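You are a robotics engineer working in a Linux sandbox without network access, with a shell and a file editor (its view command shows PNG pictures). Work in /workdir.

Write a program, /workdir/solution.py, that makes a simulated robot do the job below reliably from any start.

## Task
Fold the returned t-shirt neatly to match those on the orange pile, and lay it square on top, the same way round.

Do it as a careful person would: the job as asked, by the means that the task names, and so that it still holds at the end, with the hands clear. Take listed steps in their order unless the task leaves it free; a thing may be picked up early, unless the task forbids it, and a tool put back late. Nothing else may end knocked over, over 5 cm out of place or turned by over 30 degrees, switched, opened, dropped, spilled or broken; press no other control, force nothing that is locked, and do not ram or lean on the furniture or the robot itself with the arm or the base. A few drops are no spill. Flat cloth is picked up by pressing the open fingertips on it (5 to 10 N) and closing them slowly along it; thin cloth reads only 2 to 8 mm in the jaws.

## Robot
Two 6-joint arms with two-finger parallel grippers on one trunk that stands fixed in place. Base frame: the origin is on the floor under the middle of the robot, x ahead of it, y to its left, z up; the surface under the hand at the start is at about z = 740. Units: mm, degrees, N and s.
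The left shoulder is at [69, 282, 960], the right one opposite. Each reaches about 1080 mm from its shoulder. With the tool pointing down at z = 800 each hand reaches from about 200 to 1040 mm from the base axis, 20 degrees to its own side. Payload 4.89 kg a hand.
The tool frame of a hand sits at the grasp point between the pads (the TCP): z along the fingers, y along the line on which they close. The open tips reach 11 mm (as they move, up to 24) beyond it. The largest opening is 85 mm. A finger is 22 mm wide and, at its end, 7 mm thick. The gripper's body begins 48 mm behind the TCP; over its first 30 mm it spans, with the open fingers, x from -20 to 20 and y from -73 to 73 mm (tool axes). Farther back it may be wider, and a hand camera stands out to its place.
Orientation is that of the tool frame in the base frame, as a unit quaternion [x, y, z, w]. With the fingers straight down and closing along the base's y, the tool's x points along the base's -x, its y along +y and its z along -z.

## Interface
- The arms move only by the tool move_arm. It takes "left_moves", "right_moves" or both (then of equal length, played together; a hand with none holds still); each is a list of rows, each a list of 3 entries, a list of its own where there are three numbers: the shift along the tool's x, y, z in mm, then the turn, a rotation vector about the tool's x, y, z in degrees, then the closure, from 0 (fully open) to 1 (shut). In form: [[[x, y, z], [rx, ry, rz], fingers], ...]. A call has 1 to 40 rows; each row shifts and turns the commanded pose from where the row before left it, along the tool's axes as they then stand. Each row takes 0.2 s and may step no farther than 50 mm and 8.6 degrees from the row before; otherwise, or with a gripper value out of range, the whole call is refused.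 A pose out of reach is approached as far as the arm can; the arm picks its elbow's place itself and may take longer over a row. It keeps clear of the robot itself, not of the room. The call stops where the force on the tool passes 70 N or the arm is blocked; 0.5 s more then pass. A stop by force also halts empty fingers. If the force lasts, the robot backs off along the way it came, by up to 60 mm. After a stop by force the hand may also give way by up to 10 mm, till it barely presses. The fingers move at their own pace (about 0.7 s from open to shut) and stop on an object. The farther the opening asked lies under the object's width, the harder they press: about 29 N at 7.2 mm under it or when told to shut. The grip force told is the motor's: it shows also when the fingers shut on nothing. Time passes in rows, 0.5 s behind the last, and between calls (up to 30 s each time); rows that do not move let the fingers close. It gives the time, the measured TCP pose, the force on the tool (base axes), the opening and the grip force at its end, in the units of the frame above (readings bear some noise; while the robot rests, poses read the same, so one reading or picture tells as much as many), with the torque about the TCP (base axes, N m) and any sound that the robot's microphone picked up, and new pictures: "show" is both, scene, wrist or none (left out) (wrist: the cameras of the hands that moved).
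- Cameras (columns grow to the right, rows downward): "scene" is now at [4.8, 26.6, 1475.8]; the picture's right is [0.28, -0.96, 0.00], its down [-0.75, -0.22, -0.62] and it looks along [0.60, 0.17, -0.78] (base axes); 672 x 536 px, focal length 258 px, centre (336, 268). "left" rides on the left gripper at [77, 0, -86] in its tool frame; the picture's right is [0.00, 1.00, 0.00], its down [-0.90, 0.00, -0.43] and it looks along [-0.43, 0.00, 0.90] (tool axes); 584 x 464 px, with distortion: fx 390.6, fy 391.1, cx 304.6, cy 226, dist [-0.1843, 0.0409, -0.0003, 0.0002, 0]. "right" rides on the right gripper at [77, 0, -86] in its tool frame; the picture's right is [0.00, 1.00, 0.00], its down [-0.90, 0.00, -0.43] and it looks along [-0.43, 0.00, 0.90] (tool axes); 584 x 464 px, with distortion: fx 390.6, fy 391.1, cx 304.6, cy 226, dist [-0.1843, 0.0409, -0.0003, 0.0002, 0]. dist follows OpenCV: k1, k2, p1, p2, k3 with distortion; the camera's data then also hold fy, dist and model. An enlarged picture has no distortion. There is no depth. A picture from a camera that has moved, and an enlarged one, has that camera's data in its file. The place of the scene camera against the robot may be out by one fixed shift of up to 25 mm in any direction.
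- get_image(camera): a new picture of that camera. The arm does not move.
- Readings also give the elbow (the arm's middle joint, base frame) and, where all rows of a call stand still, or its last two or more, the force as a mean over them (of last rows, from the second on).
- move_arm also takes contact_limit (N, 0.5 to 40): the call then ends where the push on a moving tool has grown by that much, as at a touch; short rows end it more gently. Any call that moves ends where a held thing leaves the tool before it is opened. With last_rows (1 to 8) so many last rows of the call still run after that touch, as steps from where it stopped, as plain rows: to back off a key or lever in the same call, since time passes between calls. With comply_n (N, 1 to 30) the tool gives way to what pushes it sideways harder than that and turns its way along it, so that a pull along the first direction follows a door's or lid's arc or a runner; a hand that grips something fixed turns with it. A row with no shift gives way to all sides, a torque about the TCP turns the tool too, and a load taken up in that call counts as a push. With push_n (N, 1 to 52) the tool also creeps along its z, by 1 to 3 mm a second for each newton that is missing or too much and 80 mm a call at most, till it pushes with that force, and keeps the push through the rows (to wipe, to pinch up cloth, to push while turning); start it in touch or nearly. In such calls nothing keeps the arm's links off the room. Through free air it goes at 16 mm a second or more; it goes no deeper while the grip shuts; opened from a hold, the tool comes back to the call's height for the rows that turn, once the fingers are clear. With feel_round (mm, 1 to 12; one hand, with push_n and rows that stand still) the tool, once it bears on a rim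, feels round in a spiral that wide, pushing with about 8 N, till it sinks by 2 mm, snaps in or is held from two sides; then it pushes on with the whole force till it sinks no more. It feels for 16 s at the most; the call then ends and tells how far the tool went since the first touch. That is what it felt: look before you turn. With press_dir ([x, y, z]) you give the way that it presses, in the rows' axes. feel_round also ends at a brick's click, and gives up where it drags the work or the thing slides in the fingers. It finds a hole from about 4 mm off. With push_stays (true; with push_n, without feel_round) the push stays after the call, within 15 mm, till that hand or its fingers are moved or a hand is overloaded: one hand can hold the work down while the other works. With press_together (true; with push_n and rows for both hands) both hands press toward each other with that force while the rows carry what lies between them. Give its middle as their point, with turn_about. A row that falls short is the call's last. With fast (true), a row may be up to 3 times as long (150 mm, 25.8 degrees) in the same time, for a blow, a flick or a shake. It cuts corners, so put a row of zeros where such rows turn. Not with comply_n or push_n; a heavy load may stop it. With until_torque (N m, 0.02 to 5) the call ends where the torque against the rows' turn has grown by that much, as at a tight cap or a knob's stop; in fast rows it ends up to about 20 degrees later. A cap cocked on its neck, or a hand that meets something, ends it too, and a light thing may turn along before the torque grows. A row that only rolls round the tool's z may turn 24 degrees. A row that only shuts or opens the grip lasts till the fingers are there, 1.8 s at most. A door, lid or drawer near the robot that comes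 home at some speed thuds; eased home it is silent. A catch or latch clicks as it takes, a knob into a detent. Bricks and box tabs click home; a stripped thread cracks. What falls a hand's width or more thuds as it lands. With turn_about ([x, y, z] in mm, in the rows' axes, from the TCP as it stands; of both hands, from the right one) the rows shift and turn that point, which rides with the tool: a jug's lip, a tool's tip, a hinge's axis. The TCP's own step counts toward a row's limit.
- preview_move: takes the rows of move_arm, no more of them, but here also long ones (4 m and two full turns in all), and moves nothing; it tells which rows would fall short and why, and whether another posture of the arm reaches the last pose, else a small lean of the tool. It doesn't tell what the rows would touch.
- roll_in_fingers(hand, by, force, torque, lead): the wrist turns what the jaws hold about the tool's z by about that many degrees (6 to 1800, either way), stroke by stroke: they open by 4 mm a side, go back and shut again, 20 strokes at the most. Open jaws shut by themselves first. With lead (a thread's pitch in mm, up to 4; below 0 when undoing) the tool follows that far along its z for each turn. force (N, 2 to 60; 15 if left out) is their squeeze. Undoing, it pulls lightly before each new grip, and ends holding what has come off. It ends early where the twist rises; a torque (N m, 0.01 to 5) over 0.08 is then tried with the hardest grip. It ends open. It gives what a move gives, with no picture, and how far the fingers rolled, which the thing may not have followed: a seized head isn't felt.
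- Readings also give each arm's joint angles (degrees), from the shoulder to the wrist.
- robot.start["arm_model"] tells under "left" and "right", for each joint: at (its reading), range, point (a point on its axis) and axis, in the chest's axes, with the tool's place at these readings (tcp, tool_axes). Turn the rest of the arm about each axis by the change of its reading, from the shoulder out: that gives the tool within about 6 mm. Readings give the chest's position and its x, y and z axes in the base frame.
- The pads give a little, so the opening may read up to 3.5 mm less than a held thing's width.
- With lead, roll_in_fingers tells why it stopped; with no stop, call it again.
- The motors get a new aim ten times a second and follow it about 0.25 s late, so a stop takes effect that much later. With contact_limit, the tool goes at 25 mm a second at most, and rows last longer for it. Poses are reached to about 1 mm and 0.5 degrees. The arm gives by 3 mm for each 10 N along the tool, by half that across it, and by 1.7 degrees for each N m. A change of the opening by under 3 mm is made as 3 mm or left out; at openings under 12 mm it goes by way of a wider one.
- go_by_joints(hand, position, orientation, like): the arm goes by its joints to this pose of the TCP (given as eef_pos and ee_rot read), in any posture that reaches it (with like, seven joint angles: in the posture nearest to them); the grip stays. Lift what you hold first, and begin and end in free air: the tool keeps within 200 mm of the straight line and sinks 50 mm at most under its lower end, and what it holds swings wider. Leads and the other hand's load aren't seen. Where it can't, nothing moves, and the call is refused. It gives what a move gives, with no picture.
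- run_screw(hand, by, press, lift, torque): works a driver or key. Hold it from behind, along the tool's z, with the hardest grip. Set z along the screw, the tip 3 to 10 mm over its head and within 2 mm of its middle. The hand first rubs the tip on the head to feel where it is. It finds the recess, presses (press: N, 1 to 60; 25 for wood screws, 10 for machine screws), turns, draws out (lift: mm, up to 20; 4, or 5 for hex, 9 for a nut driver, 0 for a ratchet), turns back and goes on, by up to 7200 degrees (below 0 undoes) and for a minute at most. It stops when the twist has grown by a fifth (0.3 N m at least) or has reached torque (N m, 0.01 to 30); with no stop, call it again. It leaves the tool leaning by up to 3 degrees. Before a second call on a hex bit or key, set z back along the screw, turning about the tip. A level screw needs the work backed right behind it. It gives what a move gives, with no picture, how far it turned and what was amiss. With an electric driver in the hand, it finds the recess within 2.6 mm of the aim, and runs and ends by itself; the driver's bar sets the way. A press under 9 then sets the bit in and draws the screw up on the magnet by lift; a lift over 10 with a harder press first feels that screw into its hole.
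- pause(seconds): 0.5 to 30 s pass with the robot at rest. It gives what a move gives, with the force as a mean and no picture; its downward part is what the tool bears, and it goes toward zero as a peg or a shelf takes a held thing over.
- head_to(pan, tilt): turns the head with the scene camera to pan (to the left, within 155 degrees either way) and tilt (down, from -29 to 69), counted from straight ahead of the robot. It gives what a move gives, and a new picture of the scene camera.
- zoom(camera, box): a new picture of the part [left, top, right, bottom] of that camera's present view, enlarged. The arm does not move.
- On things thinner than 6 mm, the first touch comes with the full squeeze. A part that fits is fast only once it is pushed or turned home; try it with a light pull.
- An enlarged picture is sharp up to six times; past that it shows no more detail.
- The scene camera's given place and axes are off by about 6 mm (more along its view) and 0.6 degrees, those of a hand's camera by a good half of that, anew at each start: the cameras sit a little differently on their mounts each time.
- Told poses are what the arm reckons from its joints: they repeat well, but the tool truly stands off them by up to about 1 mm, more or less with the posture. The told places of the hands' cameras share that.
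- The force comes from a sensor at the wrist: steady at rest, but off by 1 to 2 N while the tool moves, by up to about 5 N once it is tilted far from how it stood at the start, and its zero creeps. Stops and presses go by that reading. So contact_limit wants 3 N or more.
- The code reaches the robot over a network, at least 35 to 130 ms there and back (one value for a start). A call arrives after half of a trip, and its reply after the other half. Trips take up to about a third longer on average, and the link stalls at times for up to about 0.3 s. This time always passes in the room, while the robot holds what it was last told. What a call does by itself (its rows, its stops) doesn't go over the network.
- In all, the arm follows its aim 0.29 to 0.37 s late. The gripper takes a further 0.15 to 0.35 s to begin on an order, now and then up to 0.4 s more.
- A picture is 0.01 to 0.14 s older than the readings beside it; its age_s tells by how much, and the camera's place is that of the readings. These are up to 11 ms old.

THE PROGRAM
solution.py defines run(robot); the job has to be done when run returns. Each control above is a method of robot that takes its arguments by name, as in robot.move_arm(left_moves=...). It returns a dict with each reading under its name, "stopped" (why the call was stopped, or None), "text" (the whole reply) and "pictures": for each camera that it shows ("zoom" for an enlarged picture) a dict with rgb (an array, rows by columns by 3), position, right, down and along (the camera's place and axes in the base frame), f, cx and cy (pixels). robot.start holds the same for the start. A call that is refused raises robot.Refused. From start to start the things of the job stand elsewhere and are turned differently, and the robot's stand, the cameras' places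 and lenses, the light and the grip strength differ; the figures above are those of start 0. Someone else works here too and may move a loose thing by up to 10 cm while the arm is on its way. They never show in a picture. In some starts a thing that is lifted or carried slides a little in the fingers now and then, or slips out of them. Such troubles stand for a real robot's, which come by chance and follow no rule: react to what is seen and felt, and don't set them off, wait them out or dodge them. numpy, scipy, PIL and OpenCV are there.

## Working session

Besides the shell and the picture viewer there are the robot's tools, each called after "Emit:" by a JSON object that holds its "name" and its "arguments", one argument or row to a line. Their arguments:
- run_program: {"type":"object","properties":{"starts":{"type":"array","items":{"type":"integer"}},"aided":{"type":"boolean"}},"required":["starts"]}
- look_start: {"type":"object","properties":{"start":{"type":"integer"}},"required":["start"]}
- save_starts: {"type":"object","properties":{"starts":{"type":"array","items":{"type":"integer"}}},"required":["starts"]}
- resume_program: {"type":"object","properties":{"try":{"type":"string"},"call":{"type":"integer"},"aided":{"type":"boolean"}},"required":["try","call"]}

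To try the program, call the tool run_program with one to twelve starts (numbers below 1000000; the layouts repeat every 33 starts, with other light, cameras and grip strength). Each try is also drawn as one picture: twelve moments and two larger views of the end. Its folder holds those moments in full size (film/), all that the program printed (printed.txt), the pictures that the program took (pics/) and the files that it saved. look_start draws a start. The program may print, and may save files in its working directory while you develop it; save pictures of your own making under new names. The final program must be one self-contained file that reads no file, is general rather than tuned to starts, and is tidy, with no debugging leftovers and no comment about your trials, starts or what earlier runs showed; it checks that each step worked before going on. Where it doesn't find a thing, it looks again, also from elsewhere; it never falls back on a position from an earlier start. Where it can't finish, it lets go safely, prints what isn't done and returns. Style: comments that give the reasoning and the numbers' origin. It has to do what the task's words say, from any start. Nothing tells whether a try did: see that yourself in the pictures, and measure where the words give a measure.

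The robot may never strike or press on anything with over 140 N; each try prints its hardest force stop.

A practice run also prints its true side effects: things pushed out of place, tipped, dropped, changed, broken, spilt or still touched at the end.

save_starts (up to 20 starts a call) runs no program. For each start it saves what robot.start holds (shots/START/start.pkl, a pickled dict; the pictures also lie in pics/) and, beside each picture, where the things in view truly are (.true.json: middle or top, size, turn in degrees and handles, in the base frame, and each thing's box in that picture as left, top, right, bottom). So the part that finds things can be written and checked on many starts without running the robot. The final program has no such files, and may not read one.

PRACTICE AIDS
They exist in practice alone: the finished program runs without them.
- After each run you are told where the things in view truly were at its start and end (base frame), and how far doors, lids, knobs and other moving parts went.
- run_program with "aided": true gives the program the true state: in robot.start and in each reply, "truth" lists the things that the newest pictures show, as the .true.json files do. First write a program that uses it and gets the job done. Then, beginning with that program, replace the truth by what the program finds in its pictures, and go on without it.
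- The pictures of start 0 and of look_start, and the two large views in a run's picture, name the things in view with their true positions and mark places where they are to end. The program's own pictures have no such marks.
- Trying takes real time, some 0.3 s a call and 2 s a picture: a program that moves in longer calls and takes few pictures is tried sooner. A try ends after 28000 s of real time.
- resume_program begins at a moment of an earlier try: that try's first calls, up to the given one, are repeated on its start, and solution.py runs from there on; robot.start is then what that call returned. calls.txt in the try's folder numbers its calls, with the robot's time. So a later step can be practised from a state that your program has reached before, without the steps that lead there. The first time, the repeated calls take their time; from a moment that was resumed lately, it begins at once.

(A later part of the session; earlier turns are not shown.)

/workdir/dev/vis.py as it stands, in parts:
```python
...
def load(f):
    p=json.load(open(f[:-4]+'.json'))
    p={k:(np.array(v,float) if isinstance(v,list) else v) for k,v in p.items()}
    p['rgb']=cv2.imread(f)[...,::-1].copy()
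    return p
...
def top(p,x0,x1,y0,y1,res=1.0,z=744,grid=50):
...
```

View /workdir/out/a.png

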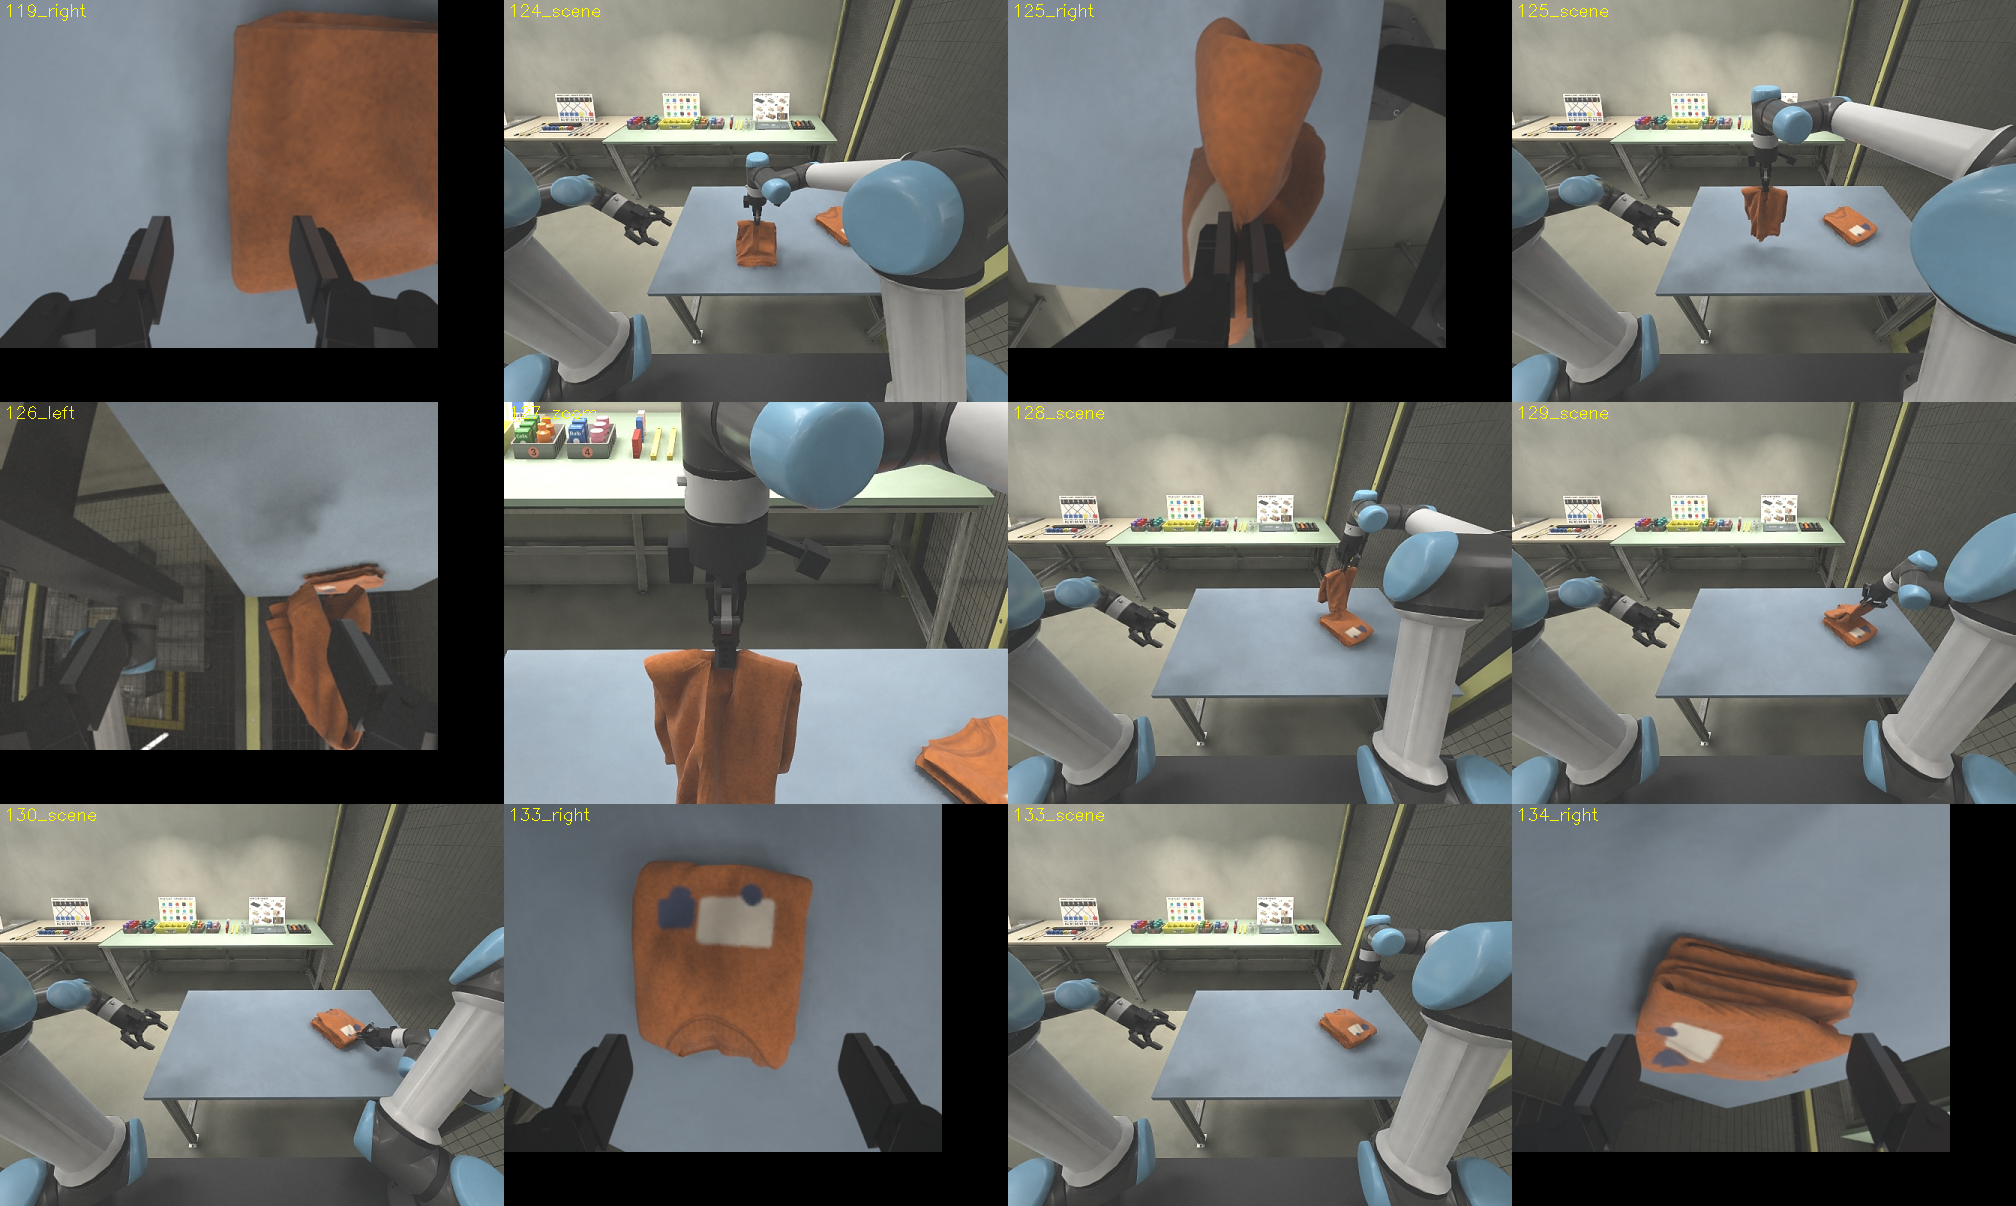

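```bash
cd /workdir
python3 - <<'E'
import sys; sys.path.insert(0,'dev')
from vis import *
p=load('runs/012_start0/pics/133_right.png')
im=top(p,520,880,-620,-260,0.6,805)
c=np.array([703,-441]); e=np.array([np.cos(np.radians(32)),np.sin(np.radians(32))]); n=np.array([-e[1],e[0]])
P=[c+e*a*114.5+n*b*94.5 for a,b in((1,1),(1,-1),(-1,-1),(-1,1))]
cv2.polylines(im,[np.array([[(-260-q[1])/.6,(880-q[0])/.6] for q in P],np.int32)],True,(0,255,0),1)
q=load('runs/012_start0/pics/133_scene.png')
im2=top(q,-300,1700,-1700,300,2000/600,0,grid=200)
im3=cv2.resize(cv2.imread('runs/012_start0/film/11_238s.png') if False else cv2.imread(sorted(__import__('glob').glob('runs/012_start0/film/*'))[-1]),(750,600))
cv2.imwrite('out/a.png',np.hstack([im,im2[:600,:600],im3]))
E
```

```text
(no output)
```

View /workdir/out/a.png

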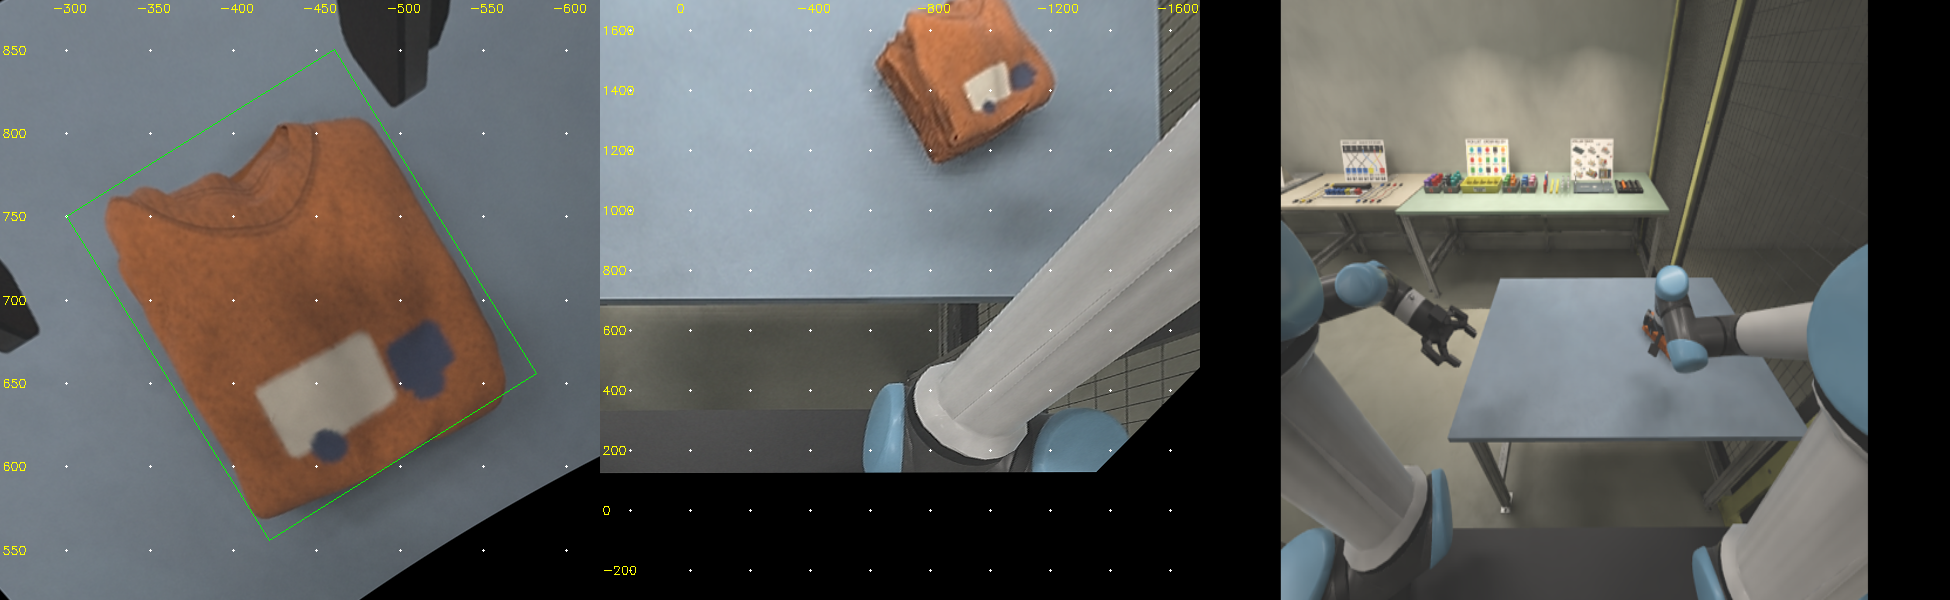

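```bash
cd /workdir; ls; ls dev; cat dev/base.py
```

```text
dev
out
pics
runs
shots
solution.py
start0
base.py
e1.py
e2.py
e3.py
e4.py
e5.py
e6.py
e7.py
e8.py
e9.py
last.sh
layouts.py
mont.py
montage0.py
vis.py
import time
import cv2
import numpy as np
from scipy.spatial.transform import Rotation as Rot, Slerp

HANDS = ("left", "right")
DOWN = Rot.from_quat([0, 1, 0, 0])

def down(yaw=0.0, lean=0.0, roll=0.0):
    """fingers down, turned by yaw about z; lean about tool y, roll about tool x"""
    return Rot.from_euler("z", yaw, degrees=True) * DOWN * Rot.from_euler("y", lean, degrees=True) * Rot.from_euler("x", roll, degrees=True)

class Arms:
    def __init__(self, robot):
        self.robot = robot
        self.last = robot.start
        self.grip = {h: (0.0 if robot.start[h + "_opening"] > 20 else 1.0) for h in HANDS}
        self.truth = robot.start.get("truth")
        self.sync()
    def sync(self):
        self.pos = {h: np.array(self.last[h + "_eef_pos"], float) for h in HANDS}
        self.rot = {h: Rot.from_quat(self.last[h + "_ee_rot"]) for h in HANDS}
    def take(self, r):
        self.last = r
        if r.get("truth"): self.truth = r["truth"]
        return r
    def play(self, paths, **kw):
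        n = max(len(p) for p in paths.values())
        for i in range(0, n, 40):
            args = {}
            for h, path in paths.items():
                path = list(path) + [path[-1]] * (n - len(path))
                p, R = self.pos[h], self.rot[h]
                rows = []
                for q, S, g in path[i:i + 40]:
                    rows.append([R.inv().apply(q - p).tolist(), (R.inv() * S).as_rotvec(degrees=True).tolist(), float(g)])
                    p, R = np.array(q, float), S
                    self.grip[h] = g
                args[h + "_moves"] = rows
                self.pos[h], self.rot[h] = p, R
            k = dict(kw)
            if i + 40 < n: k.pop("show", None)
            r = self.take(self.robot.move_arm(**args, **k))
            if "out of reach" in r["text"]:
                print([l for l in r["text"].splitlines() if "out of reach" in l])
                self.sync()
            if r["stopped"]:
                if "as much as was asked" not in r["stopped"]: print("stopped:", r["stopped"])
                for h in paths:
                    self.pos[h] = np.array(r[h + "_eef_pos"], float)
                    R = Rot.from_quat(r[h + "_ee_rot"])
                    if np.degrees((R.inv() * self.rot[h]).magnitude()) > 1.0: self.rot[h] = R
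                break
        return r
    def go(self, step=45, turn=8, wait=0, n=1, **kw):
        goals = {h: kw.pop(h) for h in HANDS if h in kw}
        full = {}
        for h, g in goals.items():
            p = self.pos[h] if g[0] is None else np.array(g[0], float)
            R = self.rot[h] if len(g) < 2 or g[1] is None else g[1]
            c = self.grip[h] if len(g) < 3 or g[2] is None else g[2]
            full[h] = p, R, c
            n = max(n, int(np.ceil(np.linalg.norm(p - self.pos[h]) / step)), int(np.ceil(np.degrees((self.rot[h].inv() * R).magnitude()) / turn)))
        paths = {}
        for h, (p, R, c) in full.items():
            v = (self.rot[h].inv() * R).as_rotvec()
            paths[h] = [(self.pos[h] + (p - self.pos[h]) * t, self.rot[h] * Rot.from_rotvec(v * t), self.grip[h] + (c - self.grip[h]) * t) for t in np.arange(1, n + 1) / n]
            paths[h] += [paths[h][-1]] * wait
        return self.play(paths, **kw)
    def say(self, tag=""):
        r = self.last
        print(tag, "t=%.1f" % r["time"], *["%s %s cmd %s F%s open %.1f gf %.1f |" % (h[0], r[h + "_eef_pos"], np.round(self.pos[h], 1), r[h + "_wrist_force"], r[h + "_opening"], r[h + "_grasp_force"]) for h in HANDS])

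def thing(T, name):
    return [t for t in T if t["name"].startswith(name)][0]
TZ = 740.0
def tip(w):
    return -33 + np.sqrt(57**2 - (w / 2 - 5)**2)
def pinch(a, spots, w=45, force=5, above=18, show=None, press=1.0, quick=True):
    """spots: hand -> (xy, rot)"""
    g = 1 - w / 85
    def at(xy, R, h, w):
        return np.array([xy[0], xy[1], TZ + h]) - R.apply([0, 0, tip(w)])
    a.go(**{h: (at(xy, R, above + 45, w), R, g) for h, (xy, R) in spots.items()}, **({"show": show} if show else {}))
    a.go(**{h: (at(xy, R, above, w), R, g) for h, (xy, R) in spots.items()})
    for h, (xy, R) in spots.items():
        a.go(**{h: (at(xy, R, -4, w), R, g)}, step=5, contact_limit=force)
        a.say("touch " + h)
    paths = {}
    for h, (xy, R) in spots.items():
        p0 = a.pos[h] + [0, 0, -press]
        ws = [0, 0, 0, 0, 0] if quick else [w * 0.75, w * 0.5, 15, 0, 0, 0]
        lag = [w, w] + ws
        paths[h] = [(p0 - R.apply([1.2 * (i % 2) - 0.6, 0, tip(l) - tip(w)]), R, 1 - v / 85) for i, (v, l) in enumerate(zip(ws, lag))]
    a.play(paths)
    a.say("pinched")
def turnz(d, R): return Rot.from_euler("z", d, degrees=True) * R
def look2(a, x=600, y=-20, z=1130):
    a.go(left=([x,y+130,z],down(0,5),0.0), right=([x,y-130,z],down(0,5),0.0), show="both")
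def shirt(a):
    t = thing(a.truth, "returned")
    print("TRUTH", {k: t[k] for k in ("own_corners", "neck", "lies_open", "top_z")})
    return t
def hd(v): return float(np.degrees(np.arctan2(v[1], v[0])))
def unit(v): v = np.array(v, float); return v / np.linalg.norm(v)
def wrap(d): return (d + 180) % 360 - 180
def jaw(v, near):
    """yaw whose closing line is along v, nearest to `near`"""
    y = hd(v) - 90
    return near + (y - near + 90) % 180 - 90
def tilt(R, towards, deg):
    t = unit([towards[0], towards[1], 0])
    return Rot.from_rotvec(np.cross([0, 0, -1], t) * deg, degrees=True) * R
def tcp(xy, h, R, w=0):
    return np.array([xy[0], xy[1], TZ + h]) - R.apply([0, 0, tip(w)])
def flip(a, spots, ends, height=0.6, lean=30, n=10, end_h=10):
    paths = {}
    for h, (xy, R) in spots.items():
        xy = np.array(xy); e = np.array(ends[h]); D = np.linalg.norm(e - xy)
        paths[h] = []
        for t in np.arange(1, n + 1) / n:
            s = (1 - np.cos(np.pi * t)) / 2
            S = tilt(R, xy - e, lean * t)
            paths[h].append((tcp(xy + (e - xy) * s, 4 + (end_h - 4) * t + height * D / 2 * np.sin(np.pi * t), S), S, 1.0))
    a.play(paths); a.say("flipped")
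def release(a, hands, w=30, back=None):
    a.go(**{h: (None, None, 1 - w / 85) for h in hands}, wait=2)
    a.go(**{h: (a.pos[h] - a.rot[h].apply([0, 0, 70]),) for h in hands}, step=30)
```

```bash
cd /workdir; for f in e5 e6 e7 e8 e9; do echo "### $f"; cat dev/$f.py; done; cat dev/vis.py dev/mont.py dev/last.sh
```

```text
### e5
def run(robot):
    a = Arms(robot); a.grip["right"]=1.0; a.grip["left"]=0.4
    release(a, ["right"], 45)
    a.go(right=([500,-250,900],down(45)))
    N=np.array([649,106.]); u=np.array([.715,-.70]); d=np.array([-.70,-.715])
    pinch(a, {"right": (np.array([690,10.]), down(jaw([1,0.13],60))), "left": (np.array([555,143.]), down(jaw([0.13,1],-45)))})
    Rl=down(-45); Rr=down(45+8)
    Rl=down(-8+45-90); Rr=down(82-45+90-90+45)
    # hands' line turns by +45 deg
    Rl=Rot.from_euler("z",-45,degrees=True)*a.rot["left"]; Rr=Rot.from_euler("z",-45,degrees=True)*a.rot["right"]
    a.go(left=(a.pos["left"]+[0,0,100],), right=(a.pos["right"]+[0,0,100],))
    a.go(left=([600,75,1220],Rl), right=([600,-115,1220],Rr), wait=2, show="scene"); a.say("hang"); shirt(a)
    a.go(left=([880,75,1180],tilt(Rl,[1,0],45)), right=([880,-115,1180],tilt(Rr,[1,0],45)), wait=2, show="scene")
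    a.go(left=([620,75,900],tilt(Rl,[1,0],30)), right=([620,-115,900],tilt(Rr,[1,0],30)), step=35)
    a.go(left=([420,75,770],tilt(Rl,[1,0],30)), right=([420,-115,770],tilt(Rr,[1,0],30)), step=35, show="scene")
    release(a, HANDS)
    a.go(left=([620,130,1100],down(0,5)), right=([620,-170,1100],down(0,5)), show="both")
    t=shirt(a)
### e6
def run(robot):
    a = Arms(robot)
    t0=time.time(); print("begin", t0)
    t = shirt(a)
    p = np.array(t["corners"][1][:2]); c=np.array(t["centre"][:2])
    p = p + unit(c-p)*20
    a.go(right=([500,-400,1000],))
    pinch(a, {"left": (p, down(0))}, above=50)
    a.go(left=([520,0,1280],down(0)), wait=3, show="scene"); a.say("hang"); shirt(a)
    a.go(left=([540,-80,1150],))
    a.go(left=([540,180,920],), step=35, show="scene"); shirt(a)
    print("end", time.time(), time.time()-t0)
### e7
def turnz(d, R): return Rot.from_euler("z", d, degrees=True) * R
def look2(a, x=600, y=-20):
    a.go(left=([x,y+130,1130],down(0,5),0.0), right=([x,y-130,1130],down(0,5),0.0), show="both")
def run(robot):
    a = Arms(robot); a.grip["right"]=1.0; a.grip["left"]=0.4
    release(a, ["right"], 45)
    a.go(right=([500,-250,900],down(45)))
    pinch(a, {"right": (np.array([698,-45.]), down(jaw([1,0.13],60))), "left": (np.array([505,150.]), down(jaw([0.13,1],-45)))})
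    Rl=turnz(-45,a.rot["left"]); Rr=turnz(-45,a.rot["right"])
    a.go(left=(a.pos["left"]+[0,0,100],), right=(a.pos["right"]+[0,0,100],))
    a.go(left=([600,112,1180],Rl), right=([600,-152,1180],Rr), wait=2, show="scene"); a.say("hang"); shirt(a)
    a.go(left=([880,112,1145],tilt(Rl,[1,0],45)), right=([880,-152,1145],tilt(Rr,[1,0],45)), wait=2, show="scene")
    a.go(left=([660,112,900],tilt(Rl,[1,0],30)), right=([660,-152,900],tilt(Rr,[1,0],30)), step=35)
    a.go(left=([460,112,770],tilt(Rl,[1,0],30)), right=([460,-152,770],tilt(Rr,[1,0],30)), step=35, show="scene")
    release(a, HANDS)
    look2(a)
    t=shirt(a)
    h=sorted([np.array(p[:2]) for p in t["own_corners"][:2]], key=lambda p:-p[1])
    u=unit(h[0]-h[1]); d=np.array([u[1],-u[0]])
    pinch(a, {"left": (h[0]-u*5-d*15, tilt(down(jaw(u,0)),[1,0],10)), "right": (h[1]+u*5-d*15, tilt(down(jaw(u,0)),[1,0],10))}, show="wrist")
    W=np.linalg.norm(h[0]-h[1])-30
    a.go(left=(a.pos["left"]+[-100,0,150],), right=(a.pos["right"]+[-100,0,150],))
    a.go(left=([560,-20+W/2,1230],down(0)), right=([560,-20-W/2,1230],down(0)), wait=2, show="scene"); a.say("hang"); shirt(a)
    a.go(left=([390,-20+W/2,1190],down(0)), right=([390,-20-W/2,1190],down(0)), wait=2, show="scene")
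    a.go(left=([620,-20+W/2,920],down(0)), right=([620,-20-W/2,920],down(0)), step=35)
    a.go(left=([840,-20+W/2,772],down(0)), right=([840,-20-W/2,772],down(0)), step=35, show="scene")
    release(a, HANDS)
    look2(a)
    shirt(a)
### e8
def run(robot):
    a = Arms(robot)
    V=np.array
    # left flap: fold line y=+73 at the hem, +83 at the sleeve
    sp={"left": (V([842,126.]), down(0)), "right": (V([545,172.]), down(0))}
    pinch(a, sp)
    flip(a, sp, {"left": [842,2*73-126+4], "right": [545,2*83-172+4]}, n=8, lean=15)
    release(a, HANDS)
    look2(a, 570, z=1080); shirt(a)
    sp={"right": (V([845,-168.]), down(0)), "left": (V([545,-202.]), down(0))}
    pinch(a, sp)
    flip(a, sp, {"right": [845,-2*113+168-4], "left": [545,-2*103+202-4]}, n=8, lean=15, end_h=14)
    release(a, HANDS)
    look2(a, 570, z=1080); shirt(a)
    sp={"left": (V([850,50.]), down(-90)), "right": (V([853,-90.]), down(90))}
    sp={"left": (V([850,52.]), tilt(down(-90),[0,-1],12)), "right": (V([853,-92.]), tilt(down(90),[0,1],12))}
    pinch(a, sp, above=25, show="wrist")
    flip(a, sp, {"left": [462,62], "right": [462,-82]}, n=16, lean=25, end_h=22, height=0.75)
    release(a, HANDS)
    look2(a, 500, z=1000); shirt(a)
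### e9
def run(robot):
    a = Arms(robot)
    V=np.array
    a.go(left=([480,330,950],down(-100,-50)))
    R=down(90)
    pinch(a, {"right": (V([645,-12.]), R)}, w=50, above=30, show="wrist")
    a.go(right=(tcp([600,-12],130,R),), step=25, show="scene"); a.say("up")
    a.go(right=(tcp([570,-12],330,R),), step=35, wait=2, show="both"); a.say("up"); shirt(a)
    robot.get_image(camera="left")
    robot.zoom(camera="scene", box=[250,150,450,310])
    c=V([703,-441.]); e=V([np.cos(np.radians(32)),np.sin(np.radians(32))])
    R=turnz(32,R); L=205
    a.go(right=(tcp(c+e*105,42+L+40,R),R), step=35, wait=2, show="scene")
    path=[]
    for t in np.arange(1,15)/14:
        S=tilt(R,e,50*t)
        x=(t+np.sin(t*np.pi/2))/2; z=((1-t)+np.cos(t*np.pi/2))/2
        path.append((tcp(c+e*(105-205*x),42+12+(L-10)*z,S),S,1.0))
    a.play({"right":path[:7]}, show="scene")
    a.play({"right":path[7:]}, show="scene"); a.say("laid")
    release(a, ["right"], 35)
    a.go(right=([c[0]-30,c[1],1000],down(32,10),0.0), show="both"); shirt(a)
    a.go(right=([c[0]-150,c[1]+120,900],down(-40,-25),0.0), show="wrist")
import cv2,numpy as np,json,sys
def load(f):
    p=json.load(open(f[:-4]+'.json'))
    p={k:(np.array(v,float) if isinstance(v,list) else v) for k,v in p.items()}
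    p['rgb']=cv2.imread(f)[...,::-1].copy()
    return p
def project(p,P):
    d=P-p['position']; z=d@p['along']; x=d@p['right']/z; y=d@p['down']/z
    if p.get('dist') is not None:
        k=p['dist']; r2=np.minimum(x*x+y*y,2.0); s=1+k[0]*r2+k[1]*r2*r2
        x,y=x*s,y*s
    u=p['cx']+p['f']*x; v=p['cy']+p.get('fy',p['f'])*y
    return np.where(z<1,-1,u),v
def top(p,x0,x1,y0,y1,res=1.0,z=744,grid=50):
    X,Y=np.meshgrid(np.arange(x1,x0,-res),np.arange(y1,y0,-res),indexing='ij')
    u,v=project(p,np.stack([X,Y,np.full(X.shape,z)],-1).astype(float))
    im=cv2.remap(p['rgb'][...,::-1],u.astype('f4'),v.astype('f4'),cv2.INTER_CUBIC)
    if grid:
        for x in range(int(np.ceil(x0/grid))*grid,int(x1),grid):
            for y in range(int(np.ceil(y0/grid))*grid,int(y1),grid):
                cv2.circle(im,(int((y1-y)/res),int((x1-x)/res)),1,(255,255,255),-1)
            cv2.putText(im,str(x),(2,int((x1-x)/res)+4),0,0.4,(0,255,255),1)
        for y in range(int(np.ceil(y0/grid))*grid,int(y1),grid*(1 if res<1.2 else 2)):
            cv2.putText(im,str(y),(int((y1-y)/res)-14,12),0,0.4,(0,255,255),1)
    return im
if __name__=='__main__':
    x0,x1,y0,y1,res,z,cols=map(float,sys.argv[1:8]); cols=int(cols)
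    ims=[]
    for f in sys.argv[8:]:
        im=top(load(f),x0,x1,y0,y1,res,z); cv2.putText(im,f.split('/')[1][:3]+'/'+f.split('/')[-1][:-4],(35,im.shape[0]-6),0,0.5,(0,255,0),1); ims.append(im)
    while len(ims)%cols: ims.append(ims[0]*0)
    cv2.imwrite('out/a.png',np.vstack([np.hstack(ims[i:i+cols]) for i in range(0,len(ims),cols)]))
import sys,cv2,numpy as np,os
# usage: mont.py out cols scale files...
out,cols,sc=sys.argv[1],int(sys.argv[2]),float(sys.argv[3])
ims=[]
for f in sys.argv[4:]:
    im=cv2.imread(f)
    if im is None: continue
    im=cv2.resize(im,None,fx=sc,fy=sc,interpolation=cv2.INTER_AREA if sc<1 else cv2.INTER_CUBIC)
    cv2.putText(im,os.path.basename(f)[:-4],(4,16),0,0.55,(0,255,255),1)
    ims.append(im)
H=max(i.shape[0] for i in ims);W=max(i.shape[1] for i in ims)
rows=(len(ims)+cols-1)//cols
M=np.zeros((H*rows,W*cols,3),np.uint8)
for k,i in enumerate(ims): M[k//cols*H:k//cols*H+i.shape[0],k%cols*W:k%cols*W+i.shape[1]]=i
cv2.imwrite(out,M)
#!/bin/bash
# montage of the last N pictures of the newest run
cd /workdir; R=$(ls -d runs/* | tail -1); echo $R; date; tail -1 $R/calls.txt
python3 dev/mont.py out/a.png ${2:-3} ${3:-0.9} $(ls $R/pics/*.png | grep -E "${4:-png}" | tail -$1)
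```

```bash
cd /workdir; ls runs; ls runs/*/pics | tr '\n' ' '; python3 dev/mont.py out/a.png 3 0.9 start0/pics/000_scene.png runs/007*/pics/038_left.png runs/007*/pics/038_right.png runs/010*/pics/062_left.png runs/010*/pics/077_left.png runs/012*/pics/133_right.png
```

```text
002_start1
004_start2
005_start0
006_start0
007_start0
008_start0
009_start0
009_start25
009_start4
009_start7
010_start0
011_start0
012_start0
runs/002_start1/pics: 000_left.json 000_left.png 000_right.json 000_right.png 000_scene.json 000_scene.png  runs/004_start2/pics: 000_left.json 000_left.png 000_right.json 000_right.png 000_scene.json 000_scene.png 001_left.json 001_left.png 001_right.json 001_right.png 001_scene.json 001_scene.png 002_left.json 002_left.png 002_right.json 002_right.png 002_scene.json 002_scene.png 003_right.json 003_right.png 003_scene.json 003_scene.png 004_zoom.json 004_zoom.png  runs/005_start0/pics: 000_left.json 000_left.png 000_right.json 000_right.png 000_scene.json 000_scene.png 001_left.json 001_left.png 001_right.json 001_right.png 004_left.json 004_left.png 006_left.json 006_left.png 006_scene.json 006_scene.png 007_left.json 007_left.png 007_scene.json 007_scene.png 008_scene.json 008_scene.png  runs/006_start0/pics: 010_scene.json 010_scene.png 012_scene.json 012_scene.png 013_right.json 013_right.png 020_left.json 020_left.png 020_right.json 020_right.png 020_scene.json 020_scene.png 022_scene.json 022_scene.png 023_left.json 023_left.png 023_scene.json 023_scene.png  runs/007_start0/pics: 027_left.json 027_left.png 027_scene.json 027_scene.png 034_scene.json 034_scene.png 036_scene.json 036_scene.png 038_left.json 038_left.png 038_scene.json 038_scene.png  runs/008_start0/pics: 042_left.json 042_left.png 042_scene.json 042_scene.png 055_scene.json 055_scene.png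 056_scene.json 056_scene.png 058_scene.json 058_scene.png 061_left.json 061_left.png 061_right.json 061_right.png 061_scene.json 061_scene.png  runs/009_start0/pics: 000_left.json 000_left.png 000_right.json 000_right.png 000_scene.json 000_scene.png 008_scene.json 008_scene.png 010_scene.json 010_scene.png  runs/009_start25/pics: 000_left.json 000_left.png 000_right.json 000_right.png 000_scene.json 000_scene.png 008_scene.json 008_scene.png 010_scene.json 010_scene.png  runs/009_start4/pics: 000_left.json 000_left.png 000_right.json 000_right.png 000_scene.json 000_scene.png 008_scene.json 008_scene.png 010_scene.json 010_scene.png  runs/009_start7/pics: 000_left.json 000_left.png 000_right.json 000_right.png 000_scene.json 000_scene.png 008_scene.json 008_scene.png 010_scene.json 010_scene.png  runs/010_start0/pics: 043_left.json 043_left.png 043_scene.json 043_scene.png 056_scene.json 056_scene.png 057_scene.json 057_scene.png 059_scene.json 059_scene.png 062_left.json 062_left.png 062_right.json 062_right.png 062_scene.json 062_scene.png 063_left.json 063_left.png 063_right.json 063_right.png 071_scene.json 071_scene.png 072_scene.json 072_scene.png 074_scene.json 074_scene.png 077_left.json 077_left.png 077_right.json 077_right.png 077_scene.json 077_scene.png  runs/011_start0/pics: 082_left.json 082_left.png 082_right.json 082_right.png 082_scene.json 082_scene.png 093_left.json 093_left.png 093_right.json 093_right.png 093_scene.json 093_scene.png 103_left.json 103_left.png 103_right.json 103_right.png 103_scene.json 103_scene.png 104_left.json 104_left.png 104_right.json 104_right.png 113_left.json 113_left.png 113_right.json 113_right.png 113_scene.json 113_scene.png  runs/012_start0/pics: 117_left.json 117_left.png 117_right.json 117_right.png 117_scene.json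 117_scene.png 119_right.json 119_right.png 124_scene.json 124_scene.png 125_right.json 125_right.png 125_scene.json 125_scene.png 126_left.json 126_left.png 127_zoom.json 127_zoom.png 128_scene.json 128_scene.png 129_scene.json 129_scene.png 130_scene.json 130_scene.png 133_right.json 133_right.png 133_scene.json 133_scene.png 134_right.json 134_right.png [ WARN:0@0.052] global loadsave.cpp:275 findDecoder imread_('runs/007*/pics/038_right.png'): can't open/read file: check file path/integrity
```

View /workdir/out/a.png

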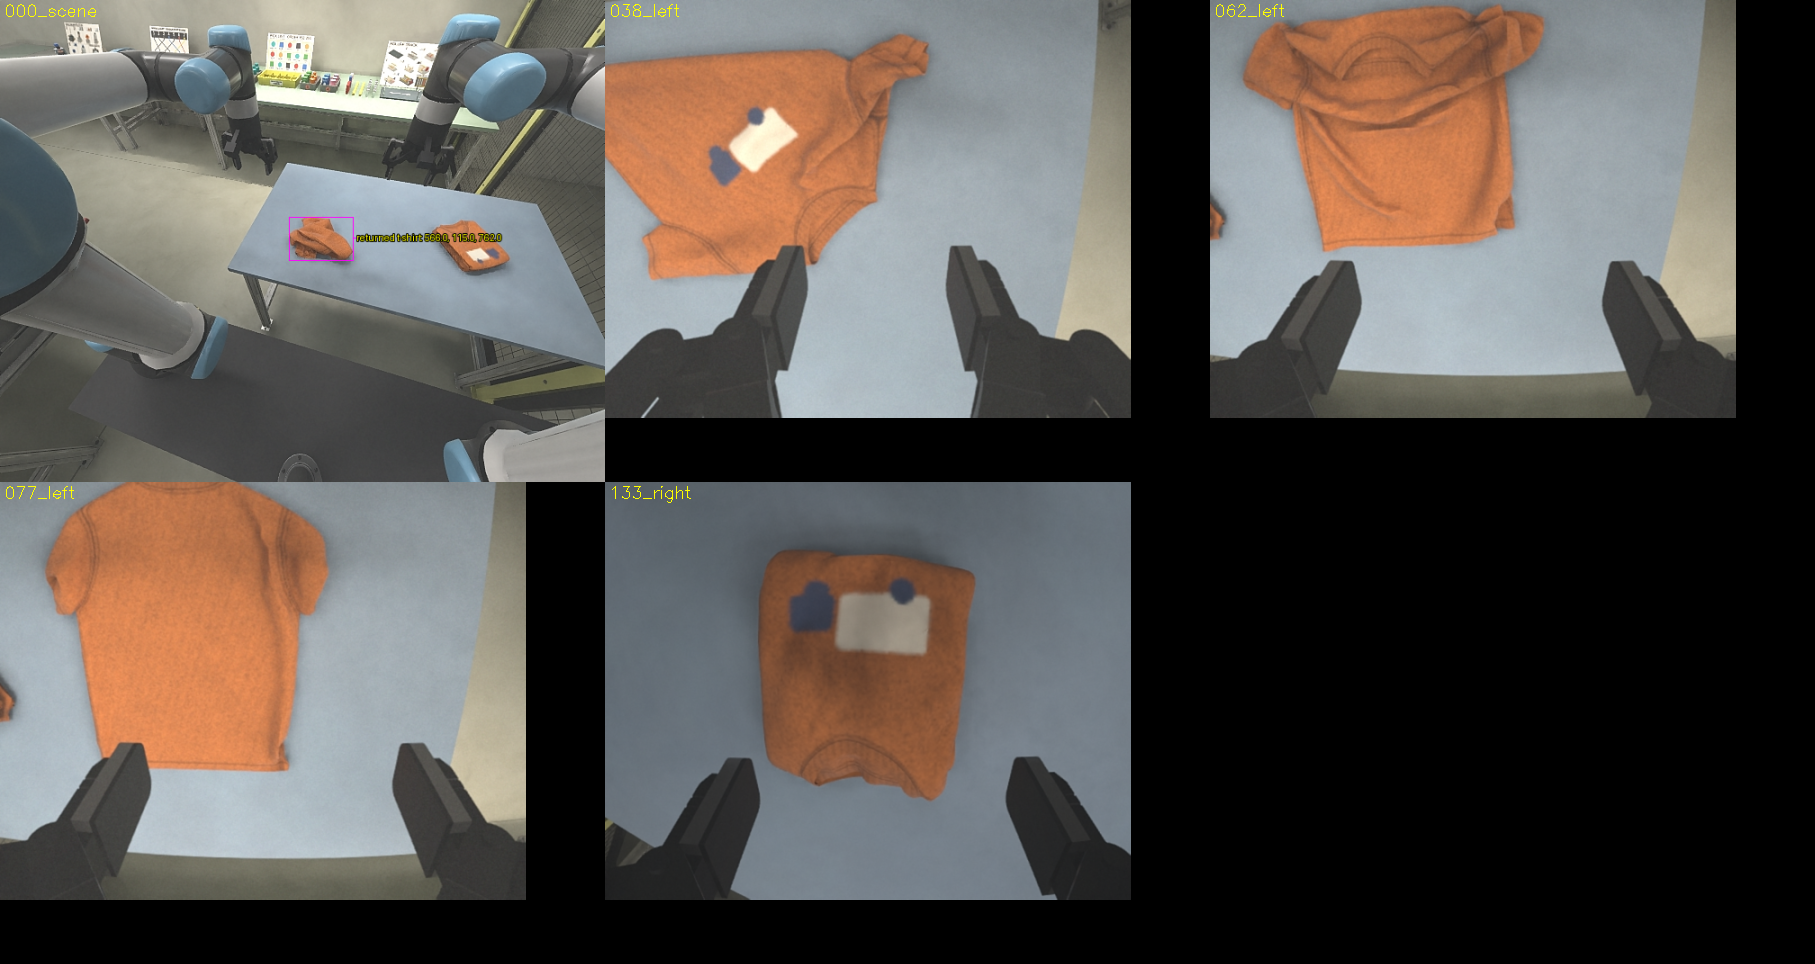

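```bash
cd /workdir; cat dev/layouts.py; python3 dev/layouts.py; cat shots/0/pics/*scene.true.json | head -120
```

```text
import pickle,cv2,numpy as np,json
def project(p,P):
    d=P-p['position']; z=d@p['along']; x=d@p['right']/z; y=d@p['down']/z
    if 'dist' in p and p['dist'] is not None:
        k=p['dist']; r2=np.minimum(x*x+y*y,2.0); s=1+k[0]*r2+k[1]*r2*r2
        x,y=x*s,y*s
    u=p['cx']+p['f']*x; v=p['cy']+p.get('fy',p['f'])*y
    u[z<1]=-1
    return u,v
ims=[]
for s in range(33):
    d=pickle.load(open(f'shots/{s}/start.pkl','rb'))
    res=5
    X,Y=np.meshgrid(np.arange(1400,100,-res),np.arange(1000,-1200,-res),indexing='ij')
    P=np.stack([X,Y,np.full(X.shape,740)],-1).astype(float)
    p=d['pictures']['scene']
    u,v=project(p,P)
    im=cv2.remap(p['rgb'][...,::-1],u.astype('f4'),v.astype('f4'),cv2.INTER_LINEAR)
    for y,c in ((420,(0,255,0)),(-420,(0,0,255))):
        cv2.circle(im,((1000-y)//res,(1400-60)//res),925//res,c,1)
    cv2.putText(im,str(s),(5,25),0,0.8,(0,255,255),2)
    ims.append(im)
while len(ims)%4: ims.append(ims[0]*0)
M=np.vstack([np.hstack(ims[i:i+4]) for i in range(0,len(ims),4)])
cv2.imwrite('out/a.png',M)
{"time_s": 0.0, "things": [{"name": "returned t-shirt", "centre": [566.0, 115.0, 762.0], "corners": [[478.0, 173.0, 746.0], [534.0, -18.0, 773.0], [688.0, 169.0, 747.0], [555.0, 236.0, 764.0]], "top_z": 803.0, "own_corners": [[526.0, 138.0, 741.0], [559.0, 101.0, 762.0], [488.0, 187.0, 743.0], [530.0, 43.0, 741.0]], "lies_open": 0.24, "neck": [672.0, 186.0, 744.0], "box": [321, 241, 392, 289]}]}
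```

```bash
cd /workdir; python3 dev/mont.py out/a.png 3 1.0 runs/004*/pics/002_right.png runs/004*/pics/003_right.png runs/004*/pics/004_zoom.png runs/012*/pics/134_right.png runs/012*/pics/127_zoom.png runs/011*/pics/103_left.png
```

```text
(no output)
```

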